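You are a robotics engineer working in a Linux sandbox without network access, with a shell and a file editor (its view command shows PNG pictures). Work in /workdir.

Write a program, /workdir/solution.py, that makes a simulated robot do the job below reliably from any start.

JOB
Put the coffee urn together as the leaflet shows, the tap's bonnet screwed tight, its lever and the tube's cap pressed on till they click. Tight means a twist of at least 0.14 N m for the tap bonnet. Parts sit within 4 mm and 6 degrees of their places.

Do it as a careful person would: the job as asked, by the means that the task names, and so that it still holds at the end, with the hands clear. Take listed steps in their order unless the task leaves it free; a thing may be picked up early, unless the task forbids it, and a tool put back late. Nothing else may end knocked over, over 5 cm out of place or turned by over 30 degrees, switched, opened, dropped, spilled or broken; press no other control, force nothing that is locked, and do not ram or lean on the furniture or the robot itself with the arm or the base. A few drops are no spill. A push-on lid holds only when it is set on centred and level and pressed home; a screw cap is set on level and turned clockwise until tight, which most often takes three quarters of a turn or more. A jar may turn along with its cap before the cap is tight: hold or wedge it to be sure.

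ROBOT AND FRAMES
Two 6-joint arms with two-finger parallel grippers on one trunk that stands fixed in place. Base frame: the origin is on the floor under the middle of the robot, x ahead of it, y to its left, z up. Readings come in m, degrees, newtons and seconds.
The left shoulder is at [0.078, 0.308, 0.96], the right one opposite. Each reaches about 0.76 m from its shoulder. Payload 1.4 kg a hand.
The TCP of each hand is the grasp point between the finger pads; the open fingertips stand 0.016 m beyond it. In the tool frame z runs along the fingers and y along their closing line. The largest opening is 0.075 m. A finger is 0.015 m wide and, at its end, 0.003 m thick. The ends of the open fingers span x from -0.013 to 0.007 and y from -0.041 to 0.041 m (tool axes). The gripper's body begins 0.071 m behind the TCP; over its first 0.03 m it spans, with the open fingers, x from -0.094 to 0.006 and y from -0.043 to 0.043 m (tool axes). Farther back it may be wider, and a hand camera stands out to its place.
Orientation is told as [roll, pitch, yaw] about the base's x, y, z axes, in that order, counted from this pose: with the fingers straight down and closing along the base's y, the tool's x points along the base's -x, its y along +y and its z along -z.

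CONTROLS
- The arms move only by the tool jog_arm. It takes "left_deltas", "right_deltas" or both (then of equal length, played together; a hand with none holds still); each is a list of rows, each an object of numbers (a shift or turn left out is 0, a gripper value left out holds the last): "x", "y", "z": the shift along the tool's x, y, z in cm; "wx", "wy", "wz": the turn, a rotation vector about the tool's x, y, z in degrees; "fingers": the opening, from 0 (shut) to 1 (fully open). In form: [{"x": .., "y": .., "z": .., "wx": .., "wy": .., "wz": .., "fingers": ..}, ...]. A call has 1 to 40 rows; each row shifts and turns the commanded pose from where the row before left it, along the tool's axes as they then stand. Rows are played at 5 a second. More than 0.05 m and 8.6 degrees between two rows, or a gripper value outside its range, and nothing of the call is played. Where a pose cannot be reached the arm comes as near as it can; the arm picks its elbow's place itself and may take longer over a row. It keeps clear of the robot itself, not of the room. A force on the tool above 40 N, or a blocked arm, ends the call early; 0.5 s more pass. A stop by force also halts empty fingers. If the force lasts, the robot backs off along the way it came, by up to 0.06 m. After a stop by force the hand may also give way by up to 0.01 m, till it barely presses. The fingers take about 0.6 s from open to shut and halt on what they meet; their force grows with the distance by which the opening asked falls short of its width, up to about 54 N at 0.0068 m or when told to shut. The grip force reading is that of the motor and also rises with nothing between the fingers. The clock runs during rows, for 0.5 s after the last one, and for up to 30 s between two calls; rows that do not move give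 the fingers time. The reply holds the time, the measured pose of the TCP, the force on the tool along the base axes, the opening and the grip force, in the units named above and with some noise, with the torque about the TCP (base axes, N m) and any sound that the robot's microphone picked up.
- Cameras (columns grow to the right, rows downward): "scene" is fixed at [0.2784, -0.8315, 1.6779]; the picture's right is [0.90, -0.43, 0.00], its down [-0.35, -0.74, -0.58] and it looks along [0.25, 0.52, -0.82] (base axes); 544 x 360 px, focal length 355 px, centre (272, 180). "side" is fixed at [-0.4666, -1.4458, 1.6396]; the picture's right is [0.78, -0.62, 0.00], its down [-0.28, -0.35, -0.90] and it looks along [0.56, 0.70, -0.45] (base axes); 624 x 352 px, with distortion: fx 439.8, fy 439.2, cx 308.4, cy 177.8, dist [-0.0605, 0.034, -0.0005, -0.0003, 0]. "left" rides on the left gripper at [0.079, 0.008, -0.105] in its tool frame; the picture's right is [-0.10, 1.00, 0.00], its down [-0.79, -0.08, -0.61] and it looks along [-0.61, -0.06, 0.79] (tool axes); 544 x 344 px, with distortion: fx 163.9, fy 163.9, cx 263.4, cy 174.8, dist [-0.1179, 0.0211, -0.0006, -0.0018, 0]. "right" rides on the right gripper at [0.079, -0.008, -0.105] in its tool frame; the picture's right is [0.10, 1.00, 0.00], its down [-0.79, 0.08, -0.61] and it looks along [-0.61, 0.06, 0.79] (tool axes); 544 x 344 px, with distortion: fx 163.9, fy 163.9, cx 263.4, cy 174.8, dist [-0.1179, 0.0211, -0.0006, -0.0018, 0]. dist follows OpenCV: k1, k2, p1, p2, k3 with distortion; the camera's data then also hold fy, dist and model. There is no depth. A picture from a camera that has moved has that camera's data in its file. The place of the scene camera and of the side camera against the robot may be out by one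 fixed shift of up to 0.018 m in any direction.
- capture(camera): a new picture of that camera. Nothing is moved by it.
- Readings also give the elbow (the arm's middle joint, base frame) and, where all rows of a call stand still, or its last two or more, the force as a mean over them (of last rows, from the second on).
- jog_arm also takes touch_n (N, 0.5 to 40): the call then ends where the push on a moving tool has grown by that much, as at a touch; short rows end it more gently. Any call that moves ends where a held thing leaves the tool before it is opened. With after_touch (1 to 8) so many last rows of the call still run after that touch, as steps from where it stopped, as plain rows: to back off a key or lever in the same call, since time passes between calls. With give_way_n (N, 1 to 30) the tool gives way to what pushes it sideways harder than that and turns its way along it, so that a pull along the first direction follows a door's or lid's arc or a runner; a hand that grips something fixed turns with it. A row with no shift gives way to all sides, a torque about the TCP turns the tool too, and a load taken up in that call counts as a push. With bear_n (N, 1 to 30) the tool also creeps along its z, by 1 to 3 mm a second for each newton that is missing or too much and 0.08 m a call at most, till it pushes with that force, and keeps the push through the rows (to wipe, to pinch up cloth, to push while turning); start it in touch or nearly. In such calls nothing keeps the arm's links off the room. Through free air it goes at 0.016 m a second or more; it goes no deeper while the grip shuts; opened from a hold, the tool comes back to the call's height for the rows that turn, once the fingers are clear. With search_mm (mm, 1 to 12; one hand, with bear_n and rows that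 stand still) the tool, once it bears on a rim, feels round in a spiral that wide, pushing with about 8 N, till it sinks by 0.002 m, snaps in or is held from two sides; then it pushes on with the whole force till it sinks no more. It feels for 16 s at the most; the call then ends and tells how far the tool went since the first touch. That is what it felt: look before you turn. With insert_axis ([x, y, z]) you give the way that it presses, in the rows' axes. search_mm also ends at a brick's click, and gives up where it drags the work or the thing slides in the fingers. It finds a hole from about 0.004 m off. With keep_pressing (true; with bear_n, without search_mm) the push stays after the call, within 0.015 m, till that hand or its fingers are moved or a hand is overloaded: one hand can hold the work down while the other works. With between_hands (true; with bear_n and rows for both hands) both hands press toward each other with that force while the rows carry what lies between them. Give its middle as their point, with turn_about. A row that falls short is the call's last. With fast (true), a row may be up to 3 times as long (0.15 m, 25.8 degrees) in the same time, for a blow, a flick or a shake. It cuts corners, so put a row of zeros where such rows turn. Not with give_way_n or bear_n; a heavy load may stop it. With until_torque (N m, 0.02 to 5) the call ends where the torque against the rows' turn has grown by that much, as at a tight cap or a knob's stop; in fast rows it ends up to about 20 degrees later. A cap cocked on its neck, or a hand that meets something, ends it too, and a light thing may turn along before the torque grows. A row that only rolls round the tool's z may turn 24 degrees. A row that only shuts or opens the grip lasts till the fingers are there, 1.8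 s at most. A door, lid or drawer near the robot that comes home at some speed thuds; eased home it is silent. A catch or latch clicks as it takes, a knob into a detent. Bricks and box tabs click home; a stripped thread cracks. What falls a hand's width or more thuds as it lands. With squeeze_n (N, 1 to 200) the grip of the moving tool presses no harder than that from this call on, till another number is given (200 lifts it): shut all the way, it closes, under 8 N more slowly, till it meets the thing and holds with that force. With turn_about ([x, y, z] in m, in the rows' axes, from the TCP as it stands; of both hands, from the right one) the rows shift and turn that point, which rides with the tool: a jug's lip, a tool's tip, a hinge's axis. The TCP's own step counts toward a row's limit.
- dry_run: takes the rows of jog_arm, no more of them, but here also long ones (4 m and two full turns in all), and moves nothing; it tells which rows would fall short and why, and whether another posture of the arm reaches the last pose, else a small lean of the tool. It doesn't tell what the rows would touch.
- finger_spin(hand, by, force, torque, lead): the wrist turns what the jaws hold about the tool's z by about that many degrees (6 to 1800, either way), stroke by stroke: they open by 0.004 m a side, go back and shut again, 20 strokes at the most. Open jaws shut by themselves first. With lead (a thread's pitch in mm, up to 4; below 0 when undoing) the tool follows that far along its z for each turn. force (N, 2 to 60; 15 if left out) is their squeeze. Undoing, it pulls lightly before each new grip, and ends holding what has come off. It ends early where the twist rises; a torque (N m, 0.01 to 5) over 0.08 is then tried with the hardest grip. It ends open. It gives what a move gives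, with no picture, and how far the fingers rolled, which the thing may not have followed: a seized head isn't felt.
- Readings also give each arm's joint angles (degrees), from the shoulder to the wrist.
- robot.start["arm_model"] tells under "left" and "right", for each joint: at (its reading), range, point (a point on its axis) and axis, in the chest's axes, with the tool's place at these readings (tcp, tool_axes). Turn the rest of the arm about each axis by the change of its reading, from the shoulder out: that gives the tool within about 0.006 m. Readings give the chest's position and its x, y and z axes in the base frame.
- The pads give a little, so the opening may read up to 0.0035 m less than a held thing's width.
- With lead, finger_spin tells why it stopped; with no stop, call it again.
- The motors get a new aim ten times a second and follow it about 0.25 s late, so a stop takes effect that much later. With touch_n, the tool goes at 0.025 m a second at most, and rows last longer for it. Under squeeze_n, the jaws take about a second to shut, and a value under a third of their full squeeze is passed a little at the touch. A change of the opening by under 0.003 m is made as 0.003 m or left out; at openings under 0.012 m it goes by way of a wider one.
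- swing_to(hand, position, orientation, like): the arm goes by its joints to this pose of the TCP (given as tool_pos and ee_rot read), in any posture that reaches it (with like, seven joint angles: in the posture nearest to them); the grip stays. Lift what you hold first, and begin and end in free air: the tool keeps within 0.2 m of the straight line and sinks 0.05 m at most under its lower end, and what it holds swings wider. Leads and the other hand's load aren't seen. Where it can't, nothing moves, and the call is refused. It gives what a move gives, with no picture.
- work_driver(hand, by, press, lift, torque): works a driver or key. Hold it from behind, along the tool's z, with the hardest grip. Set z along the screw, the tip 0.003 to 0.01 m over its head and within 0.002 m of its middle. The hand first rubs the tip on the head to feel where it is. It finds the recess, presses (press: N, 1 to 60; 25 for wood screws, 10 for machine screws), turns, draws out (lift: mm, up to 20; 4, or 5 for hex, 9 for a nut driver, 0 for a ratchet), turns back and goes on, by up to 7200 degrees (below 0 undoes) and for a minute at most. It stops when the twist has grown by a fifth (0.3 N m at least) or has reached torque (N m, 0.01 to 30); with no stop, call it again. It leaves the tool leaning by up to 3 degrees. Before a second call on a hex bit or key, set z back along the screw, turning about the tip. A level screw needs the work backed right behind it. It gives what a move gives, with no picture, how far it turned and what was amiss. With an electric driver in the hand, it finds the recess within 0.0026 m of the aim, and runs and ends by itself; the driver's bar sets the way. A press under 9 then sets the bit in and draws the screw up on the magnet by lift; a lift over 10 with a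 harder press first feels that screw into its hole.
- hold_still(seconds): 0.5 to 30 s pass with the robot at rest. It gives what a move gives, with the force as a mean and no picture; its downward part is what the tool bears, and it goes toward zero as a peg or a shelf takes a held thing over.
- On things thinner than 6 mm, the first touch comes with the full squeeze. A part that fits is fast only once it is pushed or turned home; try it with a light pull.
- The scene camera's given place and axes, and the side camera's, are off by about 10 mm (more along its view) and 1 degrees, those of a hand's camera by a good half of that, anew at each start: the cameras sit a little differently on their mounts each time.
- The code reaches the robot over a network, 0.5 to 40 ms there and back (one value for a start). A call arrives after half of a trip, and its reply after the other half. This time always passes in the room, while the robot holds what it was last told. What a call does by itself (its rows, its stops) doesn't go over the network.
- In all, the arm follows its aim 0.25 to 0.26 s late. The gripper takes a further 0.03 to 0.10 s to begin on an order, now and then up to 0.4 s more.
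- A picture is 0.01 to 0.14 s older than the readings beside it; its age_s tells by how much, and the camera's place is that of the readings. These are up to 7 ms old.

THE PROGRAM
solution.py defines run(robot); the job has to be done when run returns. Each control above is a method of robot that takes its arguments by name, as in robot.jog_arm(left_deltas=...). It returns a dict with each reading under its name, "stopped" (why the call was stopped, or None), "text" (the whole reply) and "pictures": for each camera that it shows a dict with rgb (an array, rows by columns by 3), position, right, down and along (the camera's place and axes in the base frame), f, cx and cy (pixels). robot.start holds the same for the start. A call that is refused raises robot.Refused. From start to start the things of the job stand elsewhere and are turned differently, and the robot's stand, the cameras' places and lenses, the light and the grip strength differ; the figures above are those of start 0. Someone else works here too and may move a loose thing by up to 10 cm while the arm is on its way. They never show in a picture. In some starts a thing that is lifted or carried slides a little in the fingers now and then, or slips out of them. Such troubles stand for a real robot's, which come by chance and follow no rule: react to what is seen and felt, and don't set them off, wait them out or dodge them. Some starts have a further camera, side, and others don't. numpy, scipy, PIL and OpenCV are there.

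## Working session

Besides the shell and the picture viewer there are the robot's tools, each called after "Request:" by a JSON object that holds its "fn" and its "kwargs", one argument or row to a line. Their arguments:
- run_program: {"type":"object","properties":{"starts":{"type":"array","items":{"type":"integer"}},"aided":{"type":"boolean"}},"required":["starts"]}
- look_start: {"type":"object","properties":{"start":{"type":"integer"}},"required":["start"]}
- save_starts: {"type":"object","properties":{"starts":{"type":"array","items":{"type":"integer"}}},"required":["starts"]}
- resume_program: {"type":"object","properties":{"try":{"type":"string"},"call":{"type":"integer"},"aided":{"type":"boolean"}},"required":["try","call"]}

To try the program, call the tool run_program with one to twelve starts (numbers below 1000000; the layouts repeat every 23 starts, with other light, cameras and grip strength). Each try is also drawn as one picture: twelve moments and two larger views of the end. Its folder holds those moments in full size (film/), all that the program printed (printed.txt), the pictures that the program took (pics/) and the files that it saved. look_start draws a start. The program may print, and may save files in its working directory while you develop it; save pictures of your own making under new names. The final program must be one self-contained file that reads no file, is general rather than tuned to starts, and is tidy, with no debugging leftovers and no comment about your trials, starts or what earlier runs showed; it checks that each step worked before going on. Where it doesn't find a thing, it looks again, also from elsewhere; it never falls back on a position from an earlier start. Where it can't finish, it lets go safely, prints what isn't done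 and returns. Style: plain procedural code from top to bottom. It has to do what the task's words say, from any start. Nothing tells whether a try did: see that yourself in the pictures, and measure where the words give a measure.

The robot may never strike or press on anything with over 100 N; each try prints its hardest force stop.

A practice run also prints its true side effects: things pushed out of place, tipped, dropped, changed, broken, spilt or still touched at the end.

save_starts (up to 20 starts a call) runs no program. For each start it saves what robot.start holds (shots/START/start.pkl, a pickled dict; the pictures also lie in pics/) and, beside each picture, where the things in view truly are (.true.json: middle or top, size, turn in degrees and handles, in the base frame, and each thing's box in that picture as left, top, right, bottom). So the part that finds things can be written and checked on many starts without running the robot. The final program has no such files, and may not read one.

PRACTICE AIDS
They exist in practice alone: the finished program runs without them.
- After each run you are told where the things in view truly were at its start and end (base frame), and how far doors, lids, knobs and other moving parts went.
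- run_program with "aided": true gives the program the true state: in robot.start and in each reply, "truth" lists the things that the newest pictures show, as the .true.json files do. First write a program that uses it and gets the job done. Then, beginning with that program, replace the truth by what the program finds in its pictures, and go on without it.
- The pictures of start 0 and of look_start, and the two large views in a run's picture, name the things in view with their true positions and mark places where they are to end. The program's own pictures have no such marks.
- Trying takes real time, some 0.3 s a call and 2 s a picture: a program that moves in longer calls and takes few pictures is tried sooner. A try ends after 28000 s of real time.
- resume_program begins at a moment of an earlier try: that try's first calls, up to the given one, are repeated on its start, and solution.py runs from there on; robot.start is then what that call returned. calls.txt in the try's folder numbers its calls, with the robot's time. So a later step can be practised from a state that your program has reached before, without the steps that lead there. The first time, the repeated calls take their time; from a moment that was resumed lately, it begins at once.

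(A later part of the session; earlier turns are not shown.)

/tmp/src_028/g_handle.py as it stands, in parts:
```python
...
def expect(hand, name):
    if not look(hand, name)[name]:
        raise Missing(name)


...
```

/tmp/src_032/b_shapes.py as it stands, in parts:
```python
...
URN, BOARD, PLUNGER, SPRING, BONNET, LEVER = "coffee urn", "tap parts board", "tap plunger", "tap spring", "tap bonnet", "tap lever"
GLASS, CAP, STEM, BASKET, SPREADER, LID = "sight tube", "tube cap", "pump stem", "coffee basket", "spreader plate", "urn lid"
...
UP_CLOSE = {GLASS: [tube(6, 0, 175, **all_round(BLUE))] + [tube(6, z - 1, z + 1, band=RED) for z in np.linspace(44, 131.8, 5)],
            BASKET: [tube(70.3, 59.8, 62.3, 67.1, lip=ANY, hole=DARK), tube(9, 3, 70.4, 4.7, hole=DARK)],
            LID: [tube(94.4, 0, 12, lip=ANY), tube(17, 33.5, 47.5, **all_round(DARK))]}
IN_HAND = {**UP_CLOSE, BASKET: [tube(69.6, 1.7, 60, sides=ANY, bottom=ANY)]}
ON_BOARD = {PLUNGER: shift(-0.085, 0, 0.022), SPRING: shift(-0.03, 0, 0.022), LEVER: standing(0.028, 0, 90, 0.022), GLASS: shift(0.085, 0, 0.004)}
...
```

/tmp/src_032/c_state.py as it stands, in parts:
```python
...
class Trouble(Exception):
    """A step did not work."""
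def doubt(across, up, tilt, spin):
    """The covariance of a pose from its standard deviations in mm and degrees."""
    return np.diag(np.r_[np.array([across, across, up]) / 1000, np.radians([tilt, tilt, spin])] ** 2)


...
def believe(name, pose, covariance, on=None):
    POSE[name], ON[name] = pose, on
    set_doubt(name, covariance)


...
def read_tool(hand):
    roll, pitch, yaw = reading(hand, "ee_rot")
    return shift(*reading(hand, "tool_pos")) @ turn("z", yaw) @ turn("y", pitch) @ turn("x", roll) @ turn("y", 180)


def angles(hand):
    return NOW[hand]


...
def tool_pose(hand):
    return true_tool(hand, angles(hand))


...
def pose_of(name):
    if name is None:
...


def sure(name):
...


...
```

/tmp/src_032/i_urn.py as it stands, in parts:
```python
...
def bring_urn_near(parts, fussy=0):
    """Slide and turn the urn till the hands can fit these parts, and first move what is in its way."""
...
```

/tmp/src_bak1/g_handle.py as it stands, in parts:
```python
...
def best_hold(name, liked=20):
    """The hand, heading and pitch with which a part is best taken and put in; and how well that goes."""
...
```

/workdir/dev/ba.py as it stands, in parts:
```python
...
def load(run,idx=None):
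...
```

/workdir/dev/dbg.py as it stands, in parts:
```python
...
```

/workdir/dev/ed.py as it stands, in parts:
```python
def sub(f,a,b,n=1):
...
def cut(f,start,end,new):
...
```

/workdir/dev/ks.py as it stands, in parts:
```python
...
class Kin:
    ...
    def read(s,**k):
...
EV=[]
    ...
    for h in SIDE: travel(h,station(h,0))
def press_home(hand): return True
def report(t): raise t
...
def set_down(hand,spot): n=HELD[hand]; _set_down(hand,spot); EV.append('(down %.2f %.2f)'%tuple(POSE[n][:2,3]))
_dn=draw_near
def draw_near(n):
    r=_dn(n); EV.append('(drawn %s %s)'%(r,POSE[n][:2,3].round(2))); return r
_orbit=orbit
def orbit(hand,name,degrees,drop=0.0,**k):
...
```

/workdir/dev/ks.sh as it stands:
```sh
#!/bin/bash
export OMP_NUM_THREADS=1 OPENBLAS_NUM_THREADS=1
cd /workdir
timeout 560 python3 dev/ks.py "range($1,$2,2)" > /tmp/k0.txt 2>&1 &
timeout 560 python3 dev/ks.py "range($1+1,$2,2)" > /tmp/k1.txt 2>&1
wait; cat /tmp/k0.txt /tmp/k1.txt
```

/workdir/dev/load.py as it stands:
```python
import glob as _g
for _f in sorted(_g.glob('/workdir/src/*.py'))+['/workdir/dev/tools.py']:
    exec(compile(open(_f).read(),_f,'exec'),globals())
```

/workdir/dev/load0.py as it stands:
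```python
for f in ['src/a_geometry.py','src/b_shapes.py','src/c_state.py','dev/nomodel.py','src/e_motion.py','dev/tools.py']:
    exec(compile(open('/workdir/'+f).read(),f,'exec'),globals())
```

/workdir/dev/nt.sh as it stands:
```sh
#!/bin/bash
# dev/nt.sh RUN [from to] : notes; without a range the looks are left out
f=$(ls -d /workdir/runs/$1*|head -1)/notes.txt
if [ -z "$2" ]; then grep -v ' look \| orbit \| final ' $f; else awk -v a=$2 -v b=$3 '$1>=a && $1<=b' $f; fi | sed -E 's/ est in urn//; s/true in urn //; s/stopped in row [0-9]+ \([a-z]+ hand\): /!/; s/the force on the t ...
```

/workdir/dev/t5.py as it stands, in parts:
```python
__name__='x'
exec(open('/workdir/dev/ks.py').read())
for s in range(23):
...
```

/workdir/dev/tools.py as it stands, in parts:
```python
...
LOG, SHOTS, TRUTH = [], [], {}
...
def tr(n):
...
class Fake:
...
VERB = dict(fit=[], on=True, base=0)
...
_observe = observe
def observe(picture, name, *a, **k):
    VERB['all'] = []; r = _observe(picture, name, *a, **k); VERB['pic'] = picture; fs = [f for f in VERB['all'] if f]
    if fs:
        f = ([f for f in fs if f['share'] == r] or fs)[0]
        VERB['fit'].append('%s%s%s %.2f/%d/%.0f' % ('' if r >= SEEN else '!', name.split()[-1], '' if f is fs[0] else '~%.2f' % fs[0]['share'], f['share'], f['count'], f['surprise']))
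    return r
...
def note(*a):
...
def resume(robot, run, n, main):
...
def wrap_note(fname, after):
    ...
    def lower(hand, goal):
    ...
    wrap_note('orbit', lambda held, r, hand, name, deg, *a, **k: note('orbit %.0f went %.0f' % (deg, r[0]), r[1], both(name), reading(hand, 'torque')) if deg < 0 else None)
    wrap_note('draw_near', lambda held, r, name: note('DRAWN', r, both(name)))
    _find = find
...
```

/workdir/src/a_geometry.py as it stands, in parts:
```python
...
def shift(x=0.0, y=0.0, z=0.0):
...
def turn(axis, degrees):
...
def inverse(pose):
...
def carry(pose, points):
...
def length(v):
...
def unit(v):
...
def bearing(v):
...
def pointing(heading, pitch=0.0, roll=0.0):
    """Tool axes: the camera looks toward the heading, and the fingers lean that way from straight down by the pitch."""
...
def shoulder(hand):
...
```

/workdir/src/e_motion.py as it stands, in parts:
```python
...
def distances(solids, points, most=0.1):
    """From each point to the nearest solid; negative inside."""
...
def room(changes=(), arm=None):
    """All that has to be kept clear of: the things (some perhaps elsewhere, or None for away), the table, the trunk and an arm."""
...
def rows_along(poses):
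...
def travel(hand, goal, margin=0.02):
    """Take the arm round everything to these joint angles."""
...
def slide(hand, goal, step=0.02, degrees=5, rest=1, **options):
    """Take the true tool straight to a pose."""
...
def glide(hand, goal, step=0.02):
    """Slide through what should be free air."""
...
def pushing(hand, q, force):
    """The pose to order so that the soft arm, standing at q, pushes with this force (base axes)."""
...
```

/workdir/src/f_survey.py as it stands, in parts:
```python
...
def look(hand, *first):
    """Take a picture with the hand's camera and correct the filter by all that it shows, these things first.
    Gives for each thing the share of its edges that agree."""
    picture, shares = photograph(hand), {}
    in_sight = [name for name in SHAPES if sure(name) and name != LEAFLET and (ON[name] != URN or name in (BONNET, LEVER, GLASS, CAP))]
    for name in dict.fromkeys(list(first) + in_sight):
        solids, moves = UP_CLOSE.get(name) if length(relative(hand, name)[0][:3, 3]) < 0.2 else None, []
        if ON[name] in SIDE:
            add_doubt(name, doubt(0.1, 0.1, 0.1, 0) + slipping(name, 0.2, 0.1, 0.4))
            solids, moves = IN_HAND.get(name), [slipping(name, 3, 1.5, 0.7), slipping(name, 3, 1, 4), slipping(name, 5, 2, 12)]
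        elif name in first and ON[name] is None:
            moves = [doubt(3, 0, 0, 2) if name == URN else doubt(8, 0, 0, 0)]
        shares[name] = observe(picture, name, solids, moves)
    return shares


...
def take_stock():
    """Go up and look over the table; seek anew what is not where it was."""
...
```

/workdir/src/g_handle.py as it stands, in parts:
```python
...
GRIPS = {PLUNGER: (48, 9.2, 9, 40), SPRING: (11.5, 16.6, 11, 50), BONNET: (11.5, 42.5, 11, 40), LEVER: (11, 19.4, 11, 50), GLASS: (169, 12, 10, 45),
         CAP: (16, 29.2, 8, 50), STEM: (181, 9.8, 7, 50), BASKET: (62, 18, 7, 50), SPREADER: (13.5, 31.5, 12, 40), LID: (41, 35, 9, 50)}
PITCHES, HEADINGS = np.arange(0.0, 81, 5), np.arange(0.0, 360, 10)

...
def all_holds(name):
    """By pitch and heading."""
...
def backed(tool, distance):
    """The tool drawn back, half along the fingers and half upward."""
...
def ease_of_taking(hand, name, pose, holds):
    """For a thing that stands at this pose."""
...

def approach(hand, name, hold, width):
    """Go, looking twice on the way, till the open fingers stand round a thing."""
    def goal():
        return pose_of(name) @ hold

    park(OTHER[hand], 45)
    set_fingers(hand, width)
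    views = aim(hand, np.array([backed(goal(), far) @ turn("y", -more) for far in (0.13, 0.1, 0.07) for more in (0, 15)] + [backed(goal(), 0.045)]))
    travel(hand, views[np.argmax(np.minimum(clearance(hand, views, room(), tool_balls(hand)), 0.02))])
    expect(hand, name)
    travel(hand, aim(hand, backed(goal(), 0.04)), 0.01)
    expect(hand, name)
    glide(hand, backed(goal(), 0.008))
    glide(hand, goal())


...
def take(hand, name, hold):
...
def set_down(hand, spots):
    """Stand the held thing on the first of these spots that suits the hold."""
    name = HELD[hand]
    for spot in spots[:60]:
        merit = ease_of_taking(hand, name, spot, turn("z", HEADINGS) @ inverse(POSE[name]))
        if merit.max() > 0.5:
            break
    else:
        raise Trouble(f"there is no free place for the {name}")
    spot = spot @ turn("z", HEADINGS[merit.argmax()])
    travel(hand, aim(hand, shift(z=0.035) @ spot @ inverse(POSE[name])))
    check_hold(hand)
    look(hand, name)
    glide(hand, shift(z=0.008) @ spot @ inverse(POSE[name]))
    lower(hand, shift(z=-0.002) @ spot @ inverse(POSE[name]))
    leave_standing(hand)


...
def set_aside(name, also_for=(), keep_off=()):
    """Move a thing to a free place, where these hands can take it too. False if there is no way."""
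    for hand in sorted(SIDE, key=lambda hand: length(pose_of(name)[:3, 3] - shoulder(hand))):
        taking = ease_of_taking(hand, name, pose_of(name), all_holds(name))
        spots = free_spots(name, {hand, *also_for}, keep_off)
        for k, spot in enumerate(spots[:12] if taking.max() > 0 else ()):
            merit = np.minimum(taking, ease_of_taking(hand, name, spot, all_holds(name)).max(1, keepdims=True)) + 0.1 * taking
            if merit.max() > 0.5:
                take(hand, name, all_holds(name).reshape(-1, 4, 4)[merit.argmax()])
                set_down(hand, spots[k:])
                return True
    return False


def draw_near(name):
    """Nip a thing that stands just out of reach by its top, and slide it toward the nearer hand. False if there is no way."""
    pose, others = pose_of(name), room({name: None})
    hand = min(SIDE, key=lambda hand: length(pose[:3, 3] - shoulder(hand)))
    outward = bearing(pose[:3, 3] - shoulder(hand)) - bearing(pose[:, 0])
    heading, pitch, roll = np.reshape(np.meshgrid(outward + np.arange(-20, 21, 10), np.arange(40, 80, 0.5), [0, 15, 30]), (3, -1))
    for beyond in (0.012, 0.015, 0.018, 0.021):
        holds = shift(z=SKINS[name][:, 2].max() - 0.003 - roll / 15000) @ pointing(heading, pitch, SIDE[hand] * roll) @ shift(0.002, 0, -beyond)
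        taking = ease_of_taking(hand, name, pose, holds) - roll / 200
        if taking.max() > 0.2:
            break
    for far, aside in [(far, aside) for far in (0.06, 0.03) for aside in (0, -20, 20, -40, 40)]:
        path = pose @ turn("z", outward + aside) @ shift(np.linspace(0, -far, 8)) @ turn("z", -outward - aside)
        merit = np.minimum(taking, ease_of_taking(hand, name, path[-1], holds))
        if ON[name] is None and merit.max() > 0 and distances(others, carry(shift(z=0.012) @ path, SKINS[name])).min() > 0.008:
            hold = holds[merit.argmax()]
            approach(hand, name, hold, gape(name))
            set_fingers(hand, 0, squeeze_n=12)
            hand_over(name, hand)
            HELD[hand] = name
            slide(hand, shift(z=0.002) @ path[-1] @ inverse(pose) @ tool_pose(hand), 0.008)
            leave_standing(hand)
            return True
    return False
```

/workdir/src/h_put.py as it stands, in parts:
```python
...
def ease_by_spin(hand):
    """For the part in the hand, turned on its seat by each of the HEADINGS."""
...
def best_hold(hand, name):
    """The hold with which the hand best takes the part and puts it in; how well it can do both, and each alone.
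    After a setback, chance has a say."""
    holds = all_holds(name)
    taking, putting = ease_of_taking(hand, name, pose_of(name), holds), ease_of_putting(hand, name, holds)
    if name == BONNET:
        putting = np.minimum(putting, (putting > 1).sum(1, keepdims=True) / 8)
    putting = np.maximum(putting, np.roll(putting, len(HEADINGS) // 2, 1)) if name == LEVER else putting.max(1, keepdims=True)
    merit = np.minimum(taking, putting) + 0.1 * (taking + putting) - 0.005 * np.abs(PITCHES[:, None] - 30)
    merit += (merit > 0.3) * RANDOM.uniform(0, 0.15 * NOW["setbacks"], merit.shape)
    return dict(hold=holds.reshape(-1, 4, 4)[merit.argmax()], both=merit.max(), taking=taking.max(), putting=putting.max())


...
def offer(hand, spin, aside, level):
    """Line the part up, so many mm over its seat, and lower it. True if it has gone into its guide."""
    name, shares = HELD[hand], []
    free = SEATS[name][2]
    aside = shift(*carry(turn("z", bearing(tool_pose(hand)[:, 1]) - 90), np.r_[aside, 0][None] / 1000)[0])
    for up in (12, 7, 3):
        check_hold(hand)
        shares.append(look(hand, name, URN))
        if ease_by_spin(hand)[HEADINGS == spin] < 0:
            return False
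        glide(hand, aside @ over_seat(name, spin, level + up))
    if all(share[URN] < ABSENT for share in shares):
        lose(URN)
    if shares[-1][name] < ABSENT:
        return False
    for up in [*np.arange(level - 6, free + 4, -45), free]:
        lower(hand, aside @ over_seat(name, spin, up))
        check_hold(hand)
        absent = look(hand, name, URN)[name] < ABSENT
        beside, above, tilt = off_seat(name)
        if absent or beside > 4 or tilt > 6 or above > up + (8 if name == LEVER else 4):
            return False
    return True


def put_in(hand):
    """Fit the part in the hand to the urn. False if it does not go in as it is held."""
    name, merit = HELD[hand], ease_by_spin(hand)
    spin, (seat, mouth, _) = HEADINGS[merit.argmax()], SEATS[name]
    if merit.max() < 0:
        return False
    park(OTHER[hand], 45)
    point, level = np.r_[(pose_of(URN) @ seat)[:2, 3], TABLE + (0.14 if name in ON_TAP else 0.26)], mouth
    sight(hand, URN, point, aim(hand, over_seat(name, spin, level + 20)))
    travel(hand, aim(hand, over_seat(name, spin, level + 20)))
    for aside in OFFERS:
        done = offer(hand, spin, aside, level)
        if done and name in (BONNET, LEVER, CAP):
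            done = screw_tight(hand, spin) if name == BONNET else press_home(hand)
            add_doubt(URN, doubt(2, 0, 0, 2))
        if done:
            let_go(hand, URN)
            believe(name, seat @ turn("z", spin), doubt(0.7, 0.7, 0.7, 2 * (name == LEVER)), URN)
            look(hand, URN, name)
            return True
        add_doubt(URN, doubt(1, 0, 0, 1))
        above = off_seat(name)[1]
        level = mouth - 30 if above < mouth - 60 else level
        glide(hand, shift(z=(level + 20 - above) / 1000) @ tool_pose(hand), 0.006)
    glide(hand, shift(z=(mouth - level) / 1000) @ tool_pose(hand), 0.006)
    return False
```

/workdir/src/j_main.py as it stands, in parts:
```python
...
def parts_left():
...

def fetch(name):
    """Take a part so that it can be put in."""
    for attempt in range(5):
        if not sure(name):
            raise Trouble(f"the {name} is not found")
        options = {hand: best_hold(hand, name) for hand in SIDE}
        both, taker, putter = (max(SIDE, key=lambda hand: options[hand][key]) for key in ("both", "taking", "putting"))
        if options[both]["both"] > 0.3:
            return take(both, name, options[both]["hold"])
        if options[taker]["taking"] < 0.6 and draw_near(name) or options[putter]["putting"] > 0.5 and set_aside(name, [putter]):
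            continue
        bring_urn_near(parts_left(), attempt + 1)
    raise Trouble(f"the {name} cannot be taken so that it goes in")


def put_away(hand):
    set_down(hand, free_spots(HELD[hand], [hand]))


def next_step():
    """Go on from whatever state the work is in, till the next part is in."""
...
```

Request:
{"fn": "resume_program", "kwargs": {
  "try": "032_start22",
  "call": 34,
  "aided": true
}}

```text
start 22: the program crashed; ended at 103 s after 17 calls; force stops 0; side effects: none; picture: runs/037_start22/film.png
truly, at the start (base frame, m): coffee urn middle [0.608, -0.077, 0.87], turned -82.0 degrees; tap plunger middle [0.428, 0.298, 0.789], turned -102.0 degrees; tap spring middle [0.416, 0.244, 0.77], turned -102.0 degrees; sight tube middle [0.393, 0.132, 0.831], turned -102.0 degrees; pump stem middle [0.324, -0.366, 0.835], turned 87.0 degrees; coffee basket middle [0.597, -0.332, 0.775], turned 2.0 degrees; spreader plate middle [0.465, -0.603, 0.748], turned 36.0 degrees; urn lid middle [0.798, 0.216, 0.764], turned -21.0 degrees; tap bonnet middle [0.373, -0.237, 0.749], turned 171.0 degrees; tap lever middle [0.404, 0.187, 0.788], turned -102.0 degrees; tube cap middle [0.479, -0.316, 0.752], turned 73.0 degrees; tap parts board middle [0.41, 0.215, 0.756], turned -102.0 degrees
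truly, at the end (base frame, m): coffee urn middle [0.608, -0.077, 0.87], turned -82.0 degrees; tap plunger middle [0.428, 0.298, 0.789], turned -102.0 degrees; sight tube middle [0.393, 0.132, 0.831], turned -102.0 degrees; pump stem middle [0.324, -0.366, 0.835], turned 87.0 degrees; coffee basket middle [0.597, -0.332, 0.775], turned 2.0 degrees; spreader plate middle [0.465, -0.603, 0.748], turned 36.0 degrees; urn lid middle [0.802, 0.218, 0.764], turned -22.0 degrees; tap bonnet middle [0.373, -0.237, 0.749], turned 171.0 degrees; tap lever middle [0.404, 0.187, 0.788], turned -102.0 degrees; tube cap middle [0.479, -0.316, 0.752], turned 73.0 degrees; tap parts board middle [0.41, 0.215, 0.756], turned -102.0 degrees
   truth urn lid [0.798 0.216 0.74 ] yaw -21.0 tilt 0 [0.74, 0.788]
[-0.0164  0.0058  0.0481] pitch 68.0 0.46359192728339366
[ 0.0019 -0.001  -0.    ] [-5.5  0.9  1.3]
Traceback (most recent call last):
  File "solution.py", line 10, in run
    def run(robot): resume(robot, '032_start22', 34, main)
                    ~~~~~~^^^^^^^^^^^^^^^^^^^^^^^^^^^^^^^^
  File "/workdir/dev/tools.py", line 113, in resume
    try: main()
         ~~~~^^
  File "solution.py", line 9, in main
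    tr(n); print(draw_near(n), pose_of(n)[:3, 3]); tr(n); take_stock()
                 ~~~~~~~~~^^^
  File "/workdir/dev/tools.py", line 132, in g
    held = dict(HELD); r = f(*a, **k); after(held, r, *a, **k); return r
                           ~^^^^^^^^^
  File "/workdir/src/g_handle.py", line 195, in draw_near
    leave_standing(hand)
    ~~~~~~~~~~~~~~^^^^^^
  File "/workdir/src/g_handle.py", line 122, in leave_standing
    expect(hand, name)
    ~~~~~~^^^^^^^^^^^^
  File "/workdir/src/f_survey.py", line 201, in expect
    lose(name)
    ~~~~^^^^^^
  File "/workdir/src/f_survey.py", line 196, in lose
    raise Trouble(f"the {name} is not where it was")
<run_path>.Trouble: the urn lid is not where it was
```

```bash
cd /workdir && python3 dev/lg.py 037_start22 5:18 | cut -c1-200; dev/nt.sh 037 0 999; python3 dev/dbg.py 037_start22 "40:60" "(170,40,370,200)" 3 1.2 0
```

```text
37 83s look left urn 0.81/222/1 board 1.00/64/0 plunger 0.72/25/0 spring 1.00/14/0 lever 1.00/24/1 tube 1.00/56/0 bonnet 1.00/16/0 cap 1.00/14/0 basket 0.67/45/0 plate 1.00/11/0 lid 1.00/68/0 
38 83s look right urn 0.77/216/1 board 1.00/39/1 plunger 0.79/24/1 spring 1.00/9/0 lever 1.00/12/0 tube 0.97/39/1 bonnet 1.00/17/0 cap 1.00/18/0 stem 0.88/24/0 basket 0.85/65/0 plate 1.00/62/1 lid 0.98/41/0 
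42 91s look left lid 0.85/99/1 urn 0.83/116/9 
44 93s look left lid 0.68/119/2 urn 0.82/67/3 
50 103s LET GO   [-125.2 -277.4 -1.7] tilt 0.8 | [-191.3 -265.1] z [0. 48.] tilt 0 yaw 60
51 103s look left !lid 0.14/122/4 urn 0.75/102/2 !basket 0.00/8/0 plate 0.69/13/1 
```

View /workdir/pics/a.png

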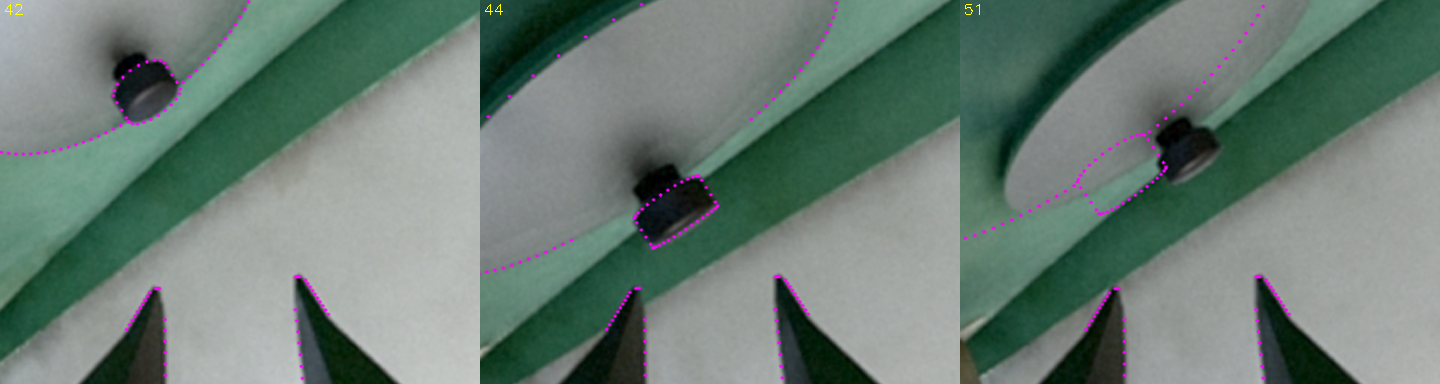

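```bash
cd /workdir && python3 dev/lg.py 037_start22 44:52 | cut -c1-200
```

```text
45 l 3 [ 1.4 -0.8  2.8 -0.5  0.3 -0.1] {} [] p [0.7845 0.222  0.7828] F [-0.2, 0.3, 1.1] w 0.0505 0.1  
46 l 2 [ 0.3 -0.2  0.5  0.2  0.2 -0.1] {} [] p [0.7884 0.2203 0.7793] F [-5.5, 0.9, 1.3] w 0.0505 0.8  
47 l 1 [0 0 0 0 0 0] {'squeeze_n': 12} [0.0] p [0.7951 0.2184 0.7921] F [2.9, -1.7, -0.9] w 0.0 12.5 stopped in row 1 (left hand): the held thing left the tool; the commanded pose is now the  
48 l 9 [ 1.2 -2.  -5.6  0.   0.  -0. ] {} [] p [0.7331 0.2253 0.7897] F [1.8, 0.1, -1.2] w 0.0 11.9  
49 l 1 [0 0 0 0 0 0] {} [0.68] p [0.7331 0.2254 0.7908] F [-0.9, 0.2, -0.1] w 0.051 0.1  
50 l 4 [-2.1  1.2 -3.8  0.   0.  -0. ] {} [] p [0.7086 0.2334 0.8269] F [2.6, 0.3, -1.2] w 0.051 0.1  
```

```bash
cd /workdir && cat > solution.py <<'E'
exec(open('/workdir/dev/load.py').read())
def test(name, at, pitch, roll, force, width=0.014, yoff=0.0):
    take_stock()
    pose = pose_of(name); hand = min(SIDE, key=lambda hand: length(pose[:3, 3] - shoulder(hand)))
    inward = bearing(shoulder(hand) - pose[:3, 3]) - bearing(pose[:, 0]); way = turn('z', inward)
    point = shift(*carry(way, np.array([[at[0], 0, at[1] + 0.006]]))[0])
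    hold = point @ pointing(inward + 180, pitch, roll) @ shift(-0.004, yoff, -0.016)
    c0 = np.array(TRUTH[name]['centre'])
    def say(r): print('   ', np.round(carry(inverse(pose_of(name) @ way) @ tool_pose(hand), np.array([[0.004, -yoff, 0.016]]))[0] * 1000, 1), r[hand + '_ft_force'], 1000 * (TRUTH[name]['centre'] - c0), TRUTH[name].get('tilt'), '!' if r['stopped'] else '')
    approach(hand, name, hold, width)
    lower(hand, shift(z=-0.012) @ tool_pose(hand)); say(NOW['reading'])
    say(jog(hand, rows_along([read_tool(hand), pushing(hand, angles(hand), -force * UP)]) + [{}]))
    d = (pose @ way)[:3, 0] * 0.004
    for k in range(14):
        say(slide(hand, shift(*d) @ tool_pose(hand), 0.003))
    glide(hand, backed(tool_pose(hand), 0.07))
def main():
    test(LID, (0.066, 0.018), 45, 0, 14)
def run(robot): resume(robot, '032_start22', 34, main)
E
```

```text
(no output)
```

Request:
{"fn": "resume_program", "kwargs": {
  "try": "032_start22",
  "call": 34,
  "aided": true
}}

```text
start 22: the program ran to its end; ended at 116 s after 31 calls; force stops 0; side effects: none; picture: runs/038_start22/film.png
truly, at the start (base frame, m): coffee urn middle [0.608, -0.077, 0.87], turned -82.0 degrees; tap plunger middle [0.428, 0.298, 0.789], turned -102.0 degrees; tap spring middle [0.416, 0.244, 0.77], turned -102.0 degrees; sight tube middle [0.393, 0.132, 0.831], turned -102.0 degrees; pump stem middle [0.324, -0.366, 0.835], turned 87.0 degrees; coffee basket middle [0.597, -0.332, 0.775], turned 2.0 degrees; spreader plate middle [0.465, -0.603, 0.748], turned 36.0 degrees; urn lid middle [0.798, 0.216, 0.764], turned -21.0 degrees; tap bonnet middle [0.373, -0.237, 0.749], turned 171.0 degrees; tap lever middle [0.404, 0.187, 0.788], turned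 -102.0 degrees; tube cap middle [0.479, -0.316, 0.752], turned 73.0 degrees; tap parts board middle [0.41, 0.215, 0.756], turned -102.0 degrees
truly, at the end (base frame, m): coffee urn middle [0.608, -0.077, 0.87], turned -82.0 degrees; tap plunger middle [0.428, 0.298, 0.789], turned -102.0 degrees; sight tube middle [0.393, 0.132, 0.831], turned -102.0 degrees; pump stem middle [0.324, -0.366, 0.835], turned 87.0 degrees; coffee basket middle [0.597, -0.332, 0.775], turned 2.0 degrees; spreader plate middle [0.465, -0.603, 0.748], turned 36.0 degrees; urn lid middle [0.79, 0.218, 0.764], turned -23.0 degrees; tap bonnet middle [0.373, -0.237, 0.749], turned 171.0 degrees; tap lever middle [0.404, 0.187, 0.788], turned -102.0 degrees; tube cap middle [0.479, -0.316, 0.752], turned 73.0 degrees; tap parts board middle [0.41, 0.215, 0.756], turned -102.0 degrees
    [60.3 -0.6 17.1] [-1.2, -1.4, 6.6] [ 4. -1.  0.] 0 
    [65.9 -1.1  7.3] [-1.5, -0.5, 18.5] [ 4. -1.  0.] 0 
    [62.2  1.7  9. ] [5.4, -1.6, 14.0] [ 4. -1.  0.] 0 
    [65.5  3.6  8.3] [4.5, -2.8, 13.7] [ 3. -1.  0.] 0 
    [72.3  4.9  7.5] [5.9, -2.8, 13.2] [3. 0. 0.] 0 
    [77.8  5.3  6.5] [5.0, -2.6, 12.9] [1. 0. 0.] 0 
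    [83.4  5.   5.9] [5.7, -2.6, 12.4] [-3.  1.  0.] 0 
    [88.2  4.3  5.7] [4.8, -1.5, 12.0] [-7.  2.  0.] 0 
    [93.5  3.8  5.4] [3.6, -1.7, 11.4] [-7.  2.  0.] 0 
    [98.6  3.   5.4] [5.6, -1.4, 11.9] [-7.  2.  0.] 0 
    [111.9   2.8  -4.1] [7.6, -1.4, 7.2] [-8.  2.  0.] 0 
    [115.1   2.4  -3.9] [7.5, -1.1, 6.5] [-8.  2.  0.] 0 
    [120.4   2.   -3.5] [8.2, -1.5, 6.6] [-8.  2.  0.] 0 
    [125.7   1.7  -3.6] [5.0, -1.6, 6.3] [-8.  2.  0.] 0 
    [130.2   1.9  -3.5] [6.4, -1.9, 5.2] [-8.  2.  0.] 0 
    [135.4   1.8  -3.4] [7.0, -1.0, 5.8] [-8.  2.  0.] 0
```

```bash
cd /workdir && cat > /tmp/e.py <<'E'
exec(open('/workdir/dev/ed.py').read())
cut('src/g_handle.py','def draw_near(name):',None,'''def stroke_lid_near():
    """Stroke the lid a little toward the nearer hand: the fingertips catch at the foot of its dome. False if there is no way."""
    pose = pose_of(LID)
    hand = min(SIDE, key=lambda hand: length(pose[:3, 3] - shoulder(hand)))
    way = unit((shoulder(hand) - pose[:3, 3]) * [1, 1, 0])
    headings, pitches = np.reshape(np.meshgrid(np.arange(-30, 31, 10), PITCHES), (2, -1))
    holds = turn("z", bearing(way) - bearing(pose[:, 0])) @ shift(0.07, 0, 0.021) @ pointing(180 + headings, pitches) @ shift(-0.004, 0, -0.016)
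    merit = ease_of_taking(hand, LID, pose, holds) - (pitches + np.abs(headings)) / 200
    if merit.max() < 0 or distances(room({LID: None}), carry(shift(*(0.015 * way + 0.012 * UP)) @ pose, SKINS[LID])).min() < 0.005:
        return False
    approach(hand, LID, holds[merit.argmax()], 0.014)
    lower(hand, shift(z=-0.007) @ tool_pose(hand))
    tow(hand, shift(*np.linspace(0 * way, 0.03 * way, 9).T) @ tool_pose(hand), -13)
    believe(LID, shift(*0.008 * way) @ pose_of(LID), doubt(5, 0.3, 0.1, 0))
    glide(hand, backed(tool_pose(hand), 0.07))
    expect(hand, LID)
    return True
''')
sub('src/g_handle.py','PITCHES, HEADINGS = np.arange(0.0, 81, 5), np.arange(0.0, 360, 10)','PITCHES, HEADINGS = np.r_[0:50:5, 50:65:2.5, 65:81:5], np.arange(0.0, 360, 10)')
cut('src/j_main.py','def fetch(name):','def put_away','''def fetch(name):
    """Take a part so that it can be put in. If no hand can do both, first move the part or the urn."""
    fussy = 0
    for _ in range(9):
        if not sure(name):
            raise Trouble(f"the {name} is not found")
        options = {hand: best_hold(hand, name) for hand in SIDE}
        both, taker, putter = (max(SIDE, key=lambda hand: options[hand][key]) for key in ("both", "taking", "putting"))
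        if options[both]["both"] > 0.3:
            return take(both, name, options[both]["hold"])
        if name == LID and options[taker]["taking"] < 0.5 and stroke_lid_near():
            continue
        if options[putter]["putting"] < 0.5 or not set_aside(name, [putter]):
            fussy = min(fussy + 1, 3)
            bring_urn_near(parts_left(), fussy)
    raise Trouble(f"the {name} cannot be taken so that it goes in")


''')
sub('dev/tools.py',"wrap_note('draw_near', lambda held, r, name: note('DRAWN', r, both(name)))","wrap_note('stroke_lid_near', lambda held, r: note('DRAWN', r, both(LID)))")
cut('dev/ks.py','_dn=draw_near','_orbit=orbit',"""_dn=stroke_lid_near
def stroke_lid_near():
    r=_dn(); EV.append('(drawn %s)'%r); return r
""")
E
python3 /tmp/e.py; cat > solution.py <<'E'
exec(open('/workdir/dev/load.py').read())
def main():
    take_stock(); fetch(LID); tr(LID)
def run(robot): resume(robot, '032_start22', 34, main)
E
```

```text
(no output)
```

Request:
{"fn": "resume_program", "kwargs": {
  "try": "032_start22",
  "call": 34,
  "aided": true
}}

```text
start 22: the program ran to its end; ended at 249 s after 137 calls; force stops 0; side effects: urn lid is still touched; picture: runs/039_start22/film.png
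truly, at the start (base frame, m): coffee urn middle [0.608, -0.077, 0.87], turned -82.0 degrees; tap plunger middle [0.428, 0.298, 0.789], turned -102.0 degrees; tap spring middle [0.416, 0.244, 0.77], turned -102.0 degrees; sight tube middle [0.393, 0.132, 0.831], turned -102.0 degrees; pump stem middle [0.324, -0.366, 0.835], turned 87.0 degrees; coffee basket middle [0.597, -0.332, 0.775], turned 2.0 degrees; spreader plate middle [0.465, -0.603, 0.748], turned 36.0 degrees; urn lid middle [0.798, 0.216, 0.764], turned -21.0 degrees; tap bonnet middle [0.373, -0.237, 0.749], turned 171.0 degrees; tap lever middle [0.404, 0.187, 0.788], turned -102.0 degrees; tube cap middle [0.479, -0.316, 0.752], turned 73.0 degrees; tap parts board middle [0.41, 0.215, 0.756], turned -102.0 degrees
truly, at the end (base frame, m): coffee urn middle [0.488, -0.09, 0.87], turned -99.0 degrees; tap plunger middle [0.428, 0.298, 0.789], turned -102.0 degrees; sight tube middle [0.393, 0.132, 0.831], turned -102.0 degrees; pump stem middle [0.324, -0.366, 0.835], turned 87.0 degrees; coffee basket middle [0.597, -0.332, 0.775], turned 2.0 degrees; spreader plate middle [0.465, -0.603, 0.748], turned 36.0 degrees; urn lid middle [0.761, 0.21, 0.784], turned -22.0 degrees; tap bonnet middle [0.373, -0.237, 0.749], turned 171.0 degrees; tube cap middle [0.479, -0.316, 0.752], turned 73.0 degrees; tap parts board middle [0.41, 0.215, 0.756], turned -102.0 degrees
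   truth urn lid [0.761 0.21  0.755] yaw -22.0 tilt 2 [0.755, 0.813]
```

```bash
cd /workdir && dev/nt.sh 039; dev/ks.sh 0 23 | sed -E 's/\.{3,}/./; s/ +/ /g' | cut -c1-330 | awk '{ if ($2!="ok" || /drawn/) print; else print $1,$2,$3,$5, gsub(/down/,""), gsub(/\(tap|\(handle/,"") }' | tr '\n' ';'
```

```text
48 96s lowered left 3.9 F [-5.1, -0.1, 1.2] w 13.6 !
56 104s DRAWN True   [-182.2 -263. 0.4] tilt 0.1 | [-183.1 -264.3] z [0. 48.] tilt 0 yaw 61
65 114s lowered left 2.2 F [-1.7, 1.1, 0.3] w 13.6 !
73 122s DRAWN True   [-178.4 -263.7 0.3] tilt 0.1 | [-180.2 -264.7] z [0. 48.] tilt 0 yaw 61
82 131s lowered left 1.3 F [-2.2, 0.8, 0.5] w 13.6 
90 139s DRAWN True   [-176.5 -262.7 0.3] tilt 0.1 | [-177.2 -265.1] z [0. 48.] tilt 0 yaw 61
98 147s lowered left 1.0 F [-0.2, 0.6, 0.8] w 13.6 
106 156s DRAWN True   [-169.5 -264.2 0.2] tilt 0.2 | [-170.4 -267.1] z [0. 48.] tilt 0 yaw 60
115 164s lowered left 1.9 F [0.6, -0.5, -0.2] w 13.6 
123 173s DRAWN True   [-160.3 -267.5 0.2] tilt 0.2 | [-160.6 -269.4] z [0. 48.] tilt 0 yaw 60
161 232s FIND  urn [0.5362 -0.0706] -> (array([0.5375, -0.095 , 0.7399]), 171) true (array([0.5293, -0.0965, 0.74 ]), 171, 0)
161 232s HAULED right 0.0306 planned [0.5329 -0.0709] -179 urn est [0.5375 -0.095 ] 171 true [0.5293 -0.0965] 171 tilt 0
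171 249s TAKEN left pitch 63   [-179.5 -348.5 24.7] tilt 1.8 | [-180.9 -339. ] z [15. 73.] tilt 2 yaw 77 F [0.3, 0.6, -3.3] w 35.1 
0 ok 495s 13s 1 2;2 ok 508s 13s 1 2;4 ok 549s 20s 2 3;6 ok 526s 10s 0 3;8 ok 475s 6s 0 1;10 ok 509s 12s 1 2;12 ok 523s 13s 1 2;14 ok 587s 18s 3 3;16 ok 457s 8s 0 1;18 ok 454s 8s 0 1;20 ok 493s 10s 0 2;22 ok 482s sim 9s cpu R:urn60 (tap 0.53 -0.07 178) L:plun30 L:spri30 R:bonn30 .L:leve52 R:tube50 R:cap30 R:stem35 R:bask45 R:plat35 L:lid50 (drawn True) L:lid50 (drawn True) L:lid63;1 ok 490s 8s 1 1;3 ok 453s 8s 0 1;5 ok 492s 6s 1 1;7 ok 465s 8s 0 1; OUT OF REACH left [-10.9924 nan nan nan 18.7489 7.8829];most recent call last):; File "/workdir/dev/ks.py", line 22, in jog_arm; if slack(joints_for(h,s.T[h]))<-1: print(' OUT OF REACH',h,joints_for(h,s.T[h])); raise RuntimeError; ^^^^^^^^^^^^^^^^^^;RuntimeError;;9 FAIL RuntimeError() 27s sim 2s cpu L:urn71;11 ok 469s 10s 1 1;13 ok 491s 5s 1 1;15 ok 572s 14s 2 3;17 ok 537s 12s 2 2;19 ok 589s 10s 2 1;21 ok 458s 9s 0 1;
```

```bash
cd /workdir && sed -i 's/0.03 \* way, 9)/0.045 * way, 9)/' src/g_handle.py && sed -i 's/^def press_home(hand): return True/def press_home(hand): return True\ndef pushing(hand,q,f): return links(hand,q)[3]/' dev/ks.py && cat > solution.py <<'E'
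exec(open('/workdir/dev/load.py').read())
def main():
    OFFERS[:0] = [(2.5, 0), (0, 2.5), (-4, 0)]
    next_step(); next_step(); next_step()
def run(robot): resume(robot, '032_start7', 83, main)
E
ls runs/032_start2 | grep ck03 | tr '\n' ' '
```

```text
ck0309.pkl ck0390.pkl 
```

Request:
{"fn": "resume_program", "kwargs": {
  "try": "032_start7",
  "call": 83,
  "aided": true
}}

```text
start 7: the program crashed; ended at 224 s after 77 calls; force stops 0; side effects: urn spring is still touched; picture: runs/040_start7/film.png
truly, at the start (base frame, m): coffee urn middle [0.607, 0.006, 0.87], turned -87.0 degrees; tap plunger middle [0.405, 0.434, 0.789], turned -73.0 degrees; tap spring middle [0.421, 0.381, 0.77], turned -73.0 degrees; sight tube middle [0.454, 0.271, 0.831], turned -73.0 degrees; pump stem middle [0.516, -0.211, 0.835], turned 54.0 degrees; coffee basket middle [0.701, -0.264, 0.775], turned 140.0 degrees; spreader plate middle [0.556, -0.468, 0.748], turned 170.0 degrees; urn lid middle [0.63, 0.411, 0.764], turned -125.0 degrees; tap bonnet middle [0.534, 0.202, 0.749], turned 54.0 degrees; tap lever middle [0.438, 0.326, 0.788], turned -73.0 degrees; tube cap middle [0.399, 0.066, 0.752], turned -163.0 degrees; tap parts board middle [0.43, 0.352, 0.756], turned -73.0 degrees
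truly, at the end (base frame, m): coffee urn middle [0.504, -0.027, 0.87], turned -88.0 degrees; tap plunger middle [0.383, -0.033, 0.845], turned -120.0 degrees; tap spring middle [0.384, -0.033, 0.894], turned -116.0 degrees; sight tube middle [0.454, 0.271, 0.831], turned -73.0 degrees; pump stem middle [0.516, -0.211, 0.835], turned 54.0 degrees; coffee basket middle [0.701, -0.264, 0.775], turned 140.0 degrees; spreader plate middle [0.556, -0.468, 0.748], turned 170.0 degrees; urn lid middle [0.63, 0.411, 0.764], turned -125.0 degrees; tap bonnet middle [0.534, 0.202, 0.749], turned 54.0 degrees; tap lever middle [0.438, 0.326, 0.788], turned -73.0 degrees; tube cap middle [0.399, 0.066, 0.752], turned -163.0 degrees; tap parts board middle [0.43, 0.352, 0.756], turned -73.0 degrees
Traceback (most recent call last):
  File "solution.py", line 5, in run
    def run(robot): resume(robot, '032_start7', 83, main)
                    ~~~~~~^^^^^^^^^^^^^^^^^^^^^^^^^^^^^^^
  File "/workdir/dev/tools.py", line 113, in resume
    try: main()
         ~~~~^^
  File "solution.py", line 4, in main
    next_step(); next_step(); next_step()
    ~~~~~~~~~^^
  File "/workdir/src/j_main.py", line 46, in next_step
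    put_away(hand)
    ~~~~~~~~^^^^^^
  File "/workdir/src/j_main.py", line 28, in put_away
    set_down(hand, free_spots(HELD[hand], [hand]))
    ~~~~~~~~^^^^^^^^^^^^^^^^^^^^^^^^^^^^^^^^^^^^^^
  File "/workdir/src/g_handle.py", line 133, in set_down
    raise Trouble(f"there is no free place for the {name}")
<run_path>.Trouble: there is no free place for the tap spring
```

```bash
cd /workdir && W=170 dev/nt.sh 040
```

```text
98 170s TAKEN left pitch 35  spring [108.6 -411.9 56.5] tilt 0.2 | [110.6 -410.6] z [56. 72.] tilt 0 yaw 15 F [0.2, 1.6, -0.7] w 15.9 
107 181s aligned  spring up 36 est 1.8 0.1 true 2.1 -0.6 tilt 0 pitch 34
109 184s lowered left 7.2  spring [157.5 7.2 133.6] tilt 2.1 | [158.2 8.9] z [132. 149.] tilt 5 yaw -23 F [-1.7, 1.0, -1.1] w 15.7 !
117 190s aligned  spring up 38 est -0.4 3.2 true 0.6 3.6 tilt 7 pitch 34
119 192s lowered left 1.4  spring [161.2 0.6 127.4] tilt 0.6 | [160. 1.9] z [130. 149.] tilt 6 yaw -23 F [0.9, -0.9, 1.8] w 15.7 
127 198s aligned  spring up 38 est -4.1 -0.1 true -4.2 -0.1 tilt 5 pitch 35
129 200s lowered left -1.3  spring [168.2 -3.5 124.6] tilt 0.3 | [168.8 -2.4] z [123. 140.] tilt 2 yaw -27 F [2.1, -1.3, -0.6] w 15.7 
137 206s aligned  spring up 38 est -0.3 0.5 true -2.1 -0.8 tilt 2 pitch 35
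138 207s lowered left -0.1  spring [164.3 0.2 125.9] tilt 0.1 | [164.9 0.7] z [125. 141.] tilt 2 yaw -27 F [-0.1, 0.2, 0.5] w 15.7 
146 213s aligned  spring up 36 est -1.3 -0.7 true -2.1 -0.8 tilt 14 pitch 51
147 214s lowered left 1.4  spring [165.9 -1.6 127.4] tilt 0.3 | [163.9 0.7] z [122. 143.] tilt 14 yaw -28 F [0.4, 0.1, 1.1] w 15.7 
```

```bash
cd /workdir && W=250 dev/nt.sh 040 100 160 | sed -E 's/ !?(stem|plate|bonnet|cap|lid|basket) [0-9.]+\/[0-9]+\/[0-9]+//g'| grep look; python3 dev/dbg.py 040_start7 "106,120,130,139,141,143" "(230,120,310,200)" 6 1.5 2
```

```text
100 175s look left urn 0.79/250/1 spring~0.54 0.90/10/4 | held err [-1.7 -0.4 -7.4] tilt est 5.7 true 6
102 177s look left spring~0.20 0.77/13/4 urn 0.87/232/2 | held err [-1.8 -1.1 -0.5] tilt est 0.5 true 1
104 179s look left spring 0.85/13/0 urn 0.85/241/2 | held err [-1.8 -1.1 -0.9] tilt est 0.2 true 1
106 180s look left spring 0.85/13/0 urn 0.83/240/1 | held err [-1.1 -0.3 -1. ] tilt est 0.3 true 1
110 184s look left spring 0.77/13/0 urn~0.66 0.80/228/1 | held err [-2.5 -1.9 -1. ] tilt est 1.5 true 5
112 186s look left spring 0.85/13/0 urn 0.86/245/2 | held err [-2.9 -1.5 -1.2] tilt est 0.7 true 5
114 187s look left spring~0.62 0.84/19/2 urn 0.85/234/0 | held err [-2.1 -1.6 4.5] tilt est 0.2 true 6
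116 188s look left spring 0.74/19/1 urn 0.84/234/1 | held err [-1.8 -2.5 4.1] tilt est 0.4 true 6
120 192s look left spring~0.37 0.93/14/2 urn 0.80/238/3 | held err [-1.9 -1.7 -0.8] tilt est 0.4 true 6
122 194s look left spring 0.86/14/0 urn 0.83/235/2 | held err [-2. -1.3 -0.6] tilt est 1.5 true 7
124 195s look left spring 0.79/14/0 urn~0.80 0.86/231/1 | held err [-1.3 -0.6 -0.5] tilt est 1.2 true 7
126 196s look left spring 0.85/13/1 urn 0.84/237/0 | held err [-1.9 -1.1 -0.8] tilt est 0.1 true 5
130 200s look left !spring 0.46/13/1 urn 0.79/235/4 | held err [-2.3 -0.8 -0.3] tilt est 0.5 true 2
132 202s look left spring 0.92/13/0 urn 0.86/234/1 | held err [-1.9 -1.2 -1.1] tilt est 0.6 true 2
134 203s look left spring 0.85/13/0 urn 0.80/232/3 | held err [-2.1 -1.4 -0.2] tilt est 0.4 true 2
136 204s look left spring 1.00/13/0 urn 0.85/242/2 | held err [-1.8 -1.1 -0.2] tilt est 0.3 true 2
139 207s look left spring~0.67 0.82/11/1 urn 0.80/232/3 | held err [-2.4 -0.8 -1.7] tilt est 10.8 true 2
141 209s look left spring 0.75/12/2 urn 0.85/234/1 | held err [-2. -2. -2.2] tilt est 9.9 true 2
143 211s look left spring 0.73/11/1 urn 0.85/240/2 | held err [-0.8 -2.5 -2.5] tilt est 2.1 true 7
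145 212s look left spring~0.73 0.90/10/2 urn 0.84/247/1 | held err [-0.9 -2.8 -2.5] tilt est 5.3 true 9
148 214s look left spring~0.82 0.90/10/1 urn 0.80/284/1 | held err [-0.5 -3.2 -5.7] tilt est 0.5 true 14
150 216s look left spring~0.55 1.00/10/1 urn 0.80/253/1 | held err [-1.7 -2.3 -2.8] tilt est 2.0 true 14
152 218s look left spring~0.78 0.90/10/1 urn 0.74/269/5 | held err [-0.6 -3.4 -5.4] tilt est 1.1 true 16
154 219s look left spring 0.90/10/0 urn 0.74/265/1 | held err [0.2 -3.1 -6. ] tilt est 1.2 true 16
156 220s look left spring 0.89/9/0 urn 0.79/248/1 | held err [0.4 -3.2 -5.2] tilt est 1.1 true 16
158 221s look left spring 0.89/9/0 urn 0.78/247/0 | held err [0.4 -3.4 -5.1] tilt est 1.2 true 16
```

View /workdir/pics/a.png

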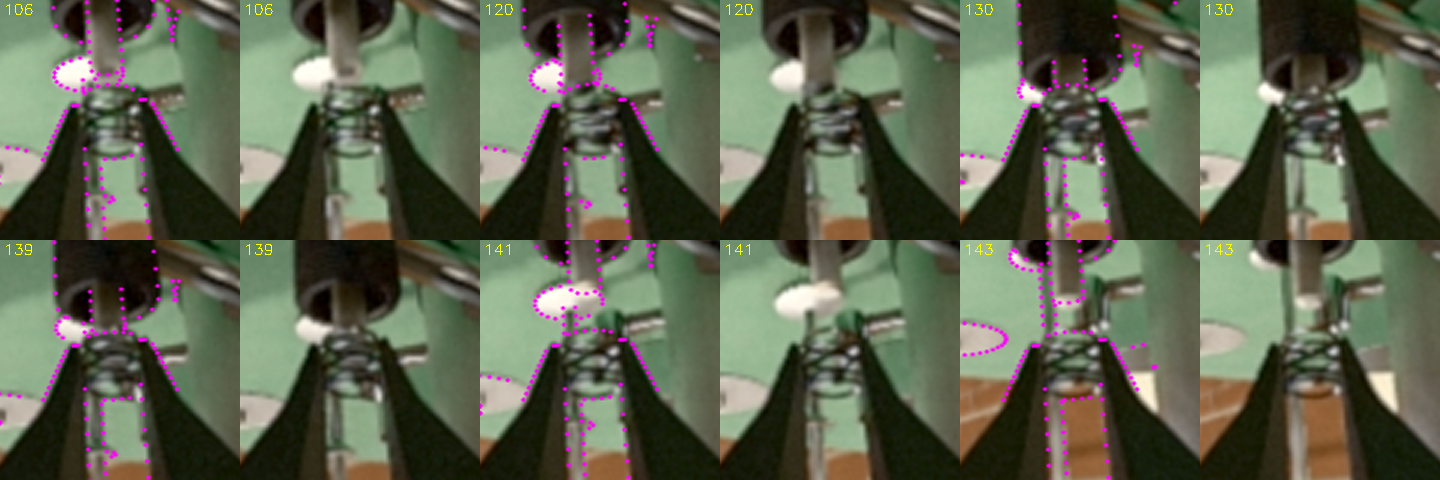

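```bash
cd /workdir && cat > /tmp/e.py <<'E'
exec(open('/workdir/dev/ed.py').read())
sub('src/h_put.py','np.arange(level - 6, free + 4, -45)','np.arange(level - 45, free + 15, -45)')
sub('src/b_shapes.py','IN_HAND = {**UP_CLOSE, BASKET:','IN_HAND = {**UP_CLOSE, SPRING: [], BASKET:')
sub('src/f_survey.py','        shares[name] = observe(picture, name, solids, moves)\n','        shares[name] = np.nan if solids == [] else observe(picture, name, solids, moves)\n')
cut('src/g_handle.py','    for spot in spots[:60]:','    travel(hand, aim(hand, shift(z=0.035) @ spot','''    for spot in [shift(z=drop) @ spot for drop in (0, 0.008, 0.02, 0.04) for spot in spots[:40]]:
        merit = ease_of_taking(hand, name, spot, turn("z", HEADINGS) @ inverse(POSE[name]))
        if merit.max() > 0.5:
            break
    else:
        raise Trouble(f"there is no free place for the {name}")
    spot = spot @ turn("z", HEADINGS[merit.argmax()])
''')
sub('src/j_main.py','''        put_away(hand)
        raise Trouble(f"the {name} did not go in")''','''        if name != GLASS:   # it is too slender to stand
            put_away(hand)
        raise Trouble(f"the {name} did not go in")''')
sub('src/h_put.py','''    name, merit = HELD[hand], ease_by_spin(hand)
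    spin,''','''    name, merit = HELD[hand], varied(ease_by_spin(hand))
    spin,''')
sub('src/h_put.py','''    merit = np.minimum(taking, putting) + 0.1 * (taking + putting) - 0.005 * np.abs(PITCHES[:, None] - 30)
    merit += (merit > 0.3) * RANDOM.uniform(0, 0.15 * NOW["setbacks"], merit.shape)
''','''    merit = varied(np.minimum(taking, putting) + 0.1 * (taking + putting) - 0.005 * np.abs(PITCHES[:, None] - 30))
''')
sub('src/h_put.py',''', and each alone.
    After a setback, chance has a say."""''',''', and each alone."""''')
sub('src/g_handle.py','''def approach(''','''def varied(merit):
    """After a setback, chance has a say among the good choices."""
    return merit + (merit > 0.5) * RANDOM.uniform(0, 0.15 * NOW["setbacks"], merit.shape)


def approach(''')
sub('src/g_handle.py','merit = np.minimum(taking, ease_of_taking(hand, name, spot, all_holds(name)).max(1, keepdims=True)) + 0.1 * taking','merit = varied(np.minimum(taking, ease_of_taking(hand, name, spot, all_holds(name)).max(1, keepdims=True)) + 0.1 * taking)')
# dev: note how an accepted move changed the hold
sub('dev/tools.py',"    VERB['all'] = []; r = _observe(picture, name, *a, **k)","    was = POSE[name].copy() if ON.get(name) in SIDE and name in GRIPS else None\n    VERB['all'] = []; r = _observe(picture, name, *a, **k)")
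sub('dev/tools.py',"    return r\ndef ncall()","""        if was is not None and f is not fs[0]:
            g = shift(z=GRIPS[name][0] / 1000); T = tool_pose(ON[name]); d = turn('z', 90 - bearing(T[:, 1]))[:3, :3] @ T[:3, :3] @ (POSE[name] @ g - was @ g)[:3, 3]
            VERB['fit'][-1] += '{fw %.1f up %.1f sw %.1f}' % (1000 * d[0], 1000 * d[2], np.degrees(Rotation.from_matrix((POSE[name] @ inverse(was))[:3, :3]).as_rotvec()[1]))
    return r
def ncall()""")
E
python3 /tmp/e.py; cat > solution.py <<'E'
exec(open('/workdir/dev/load.py').read())
def main():
    next_step(); next_step()
def run(robot): resume(robot, '032_start2', 309, main)
E
```

```text
(no output)
```

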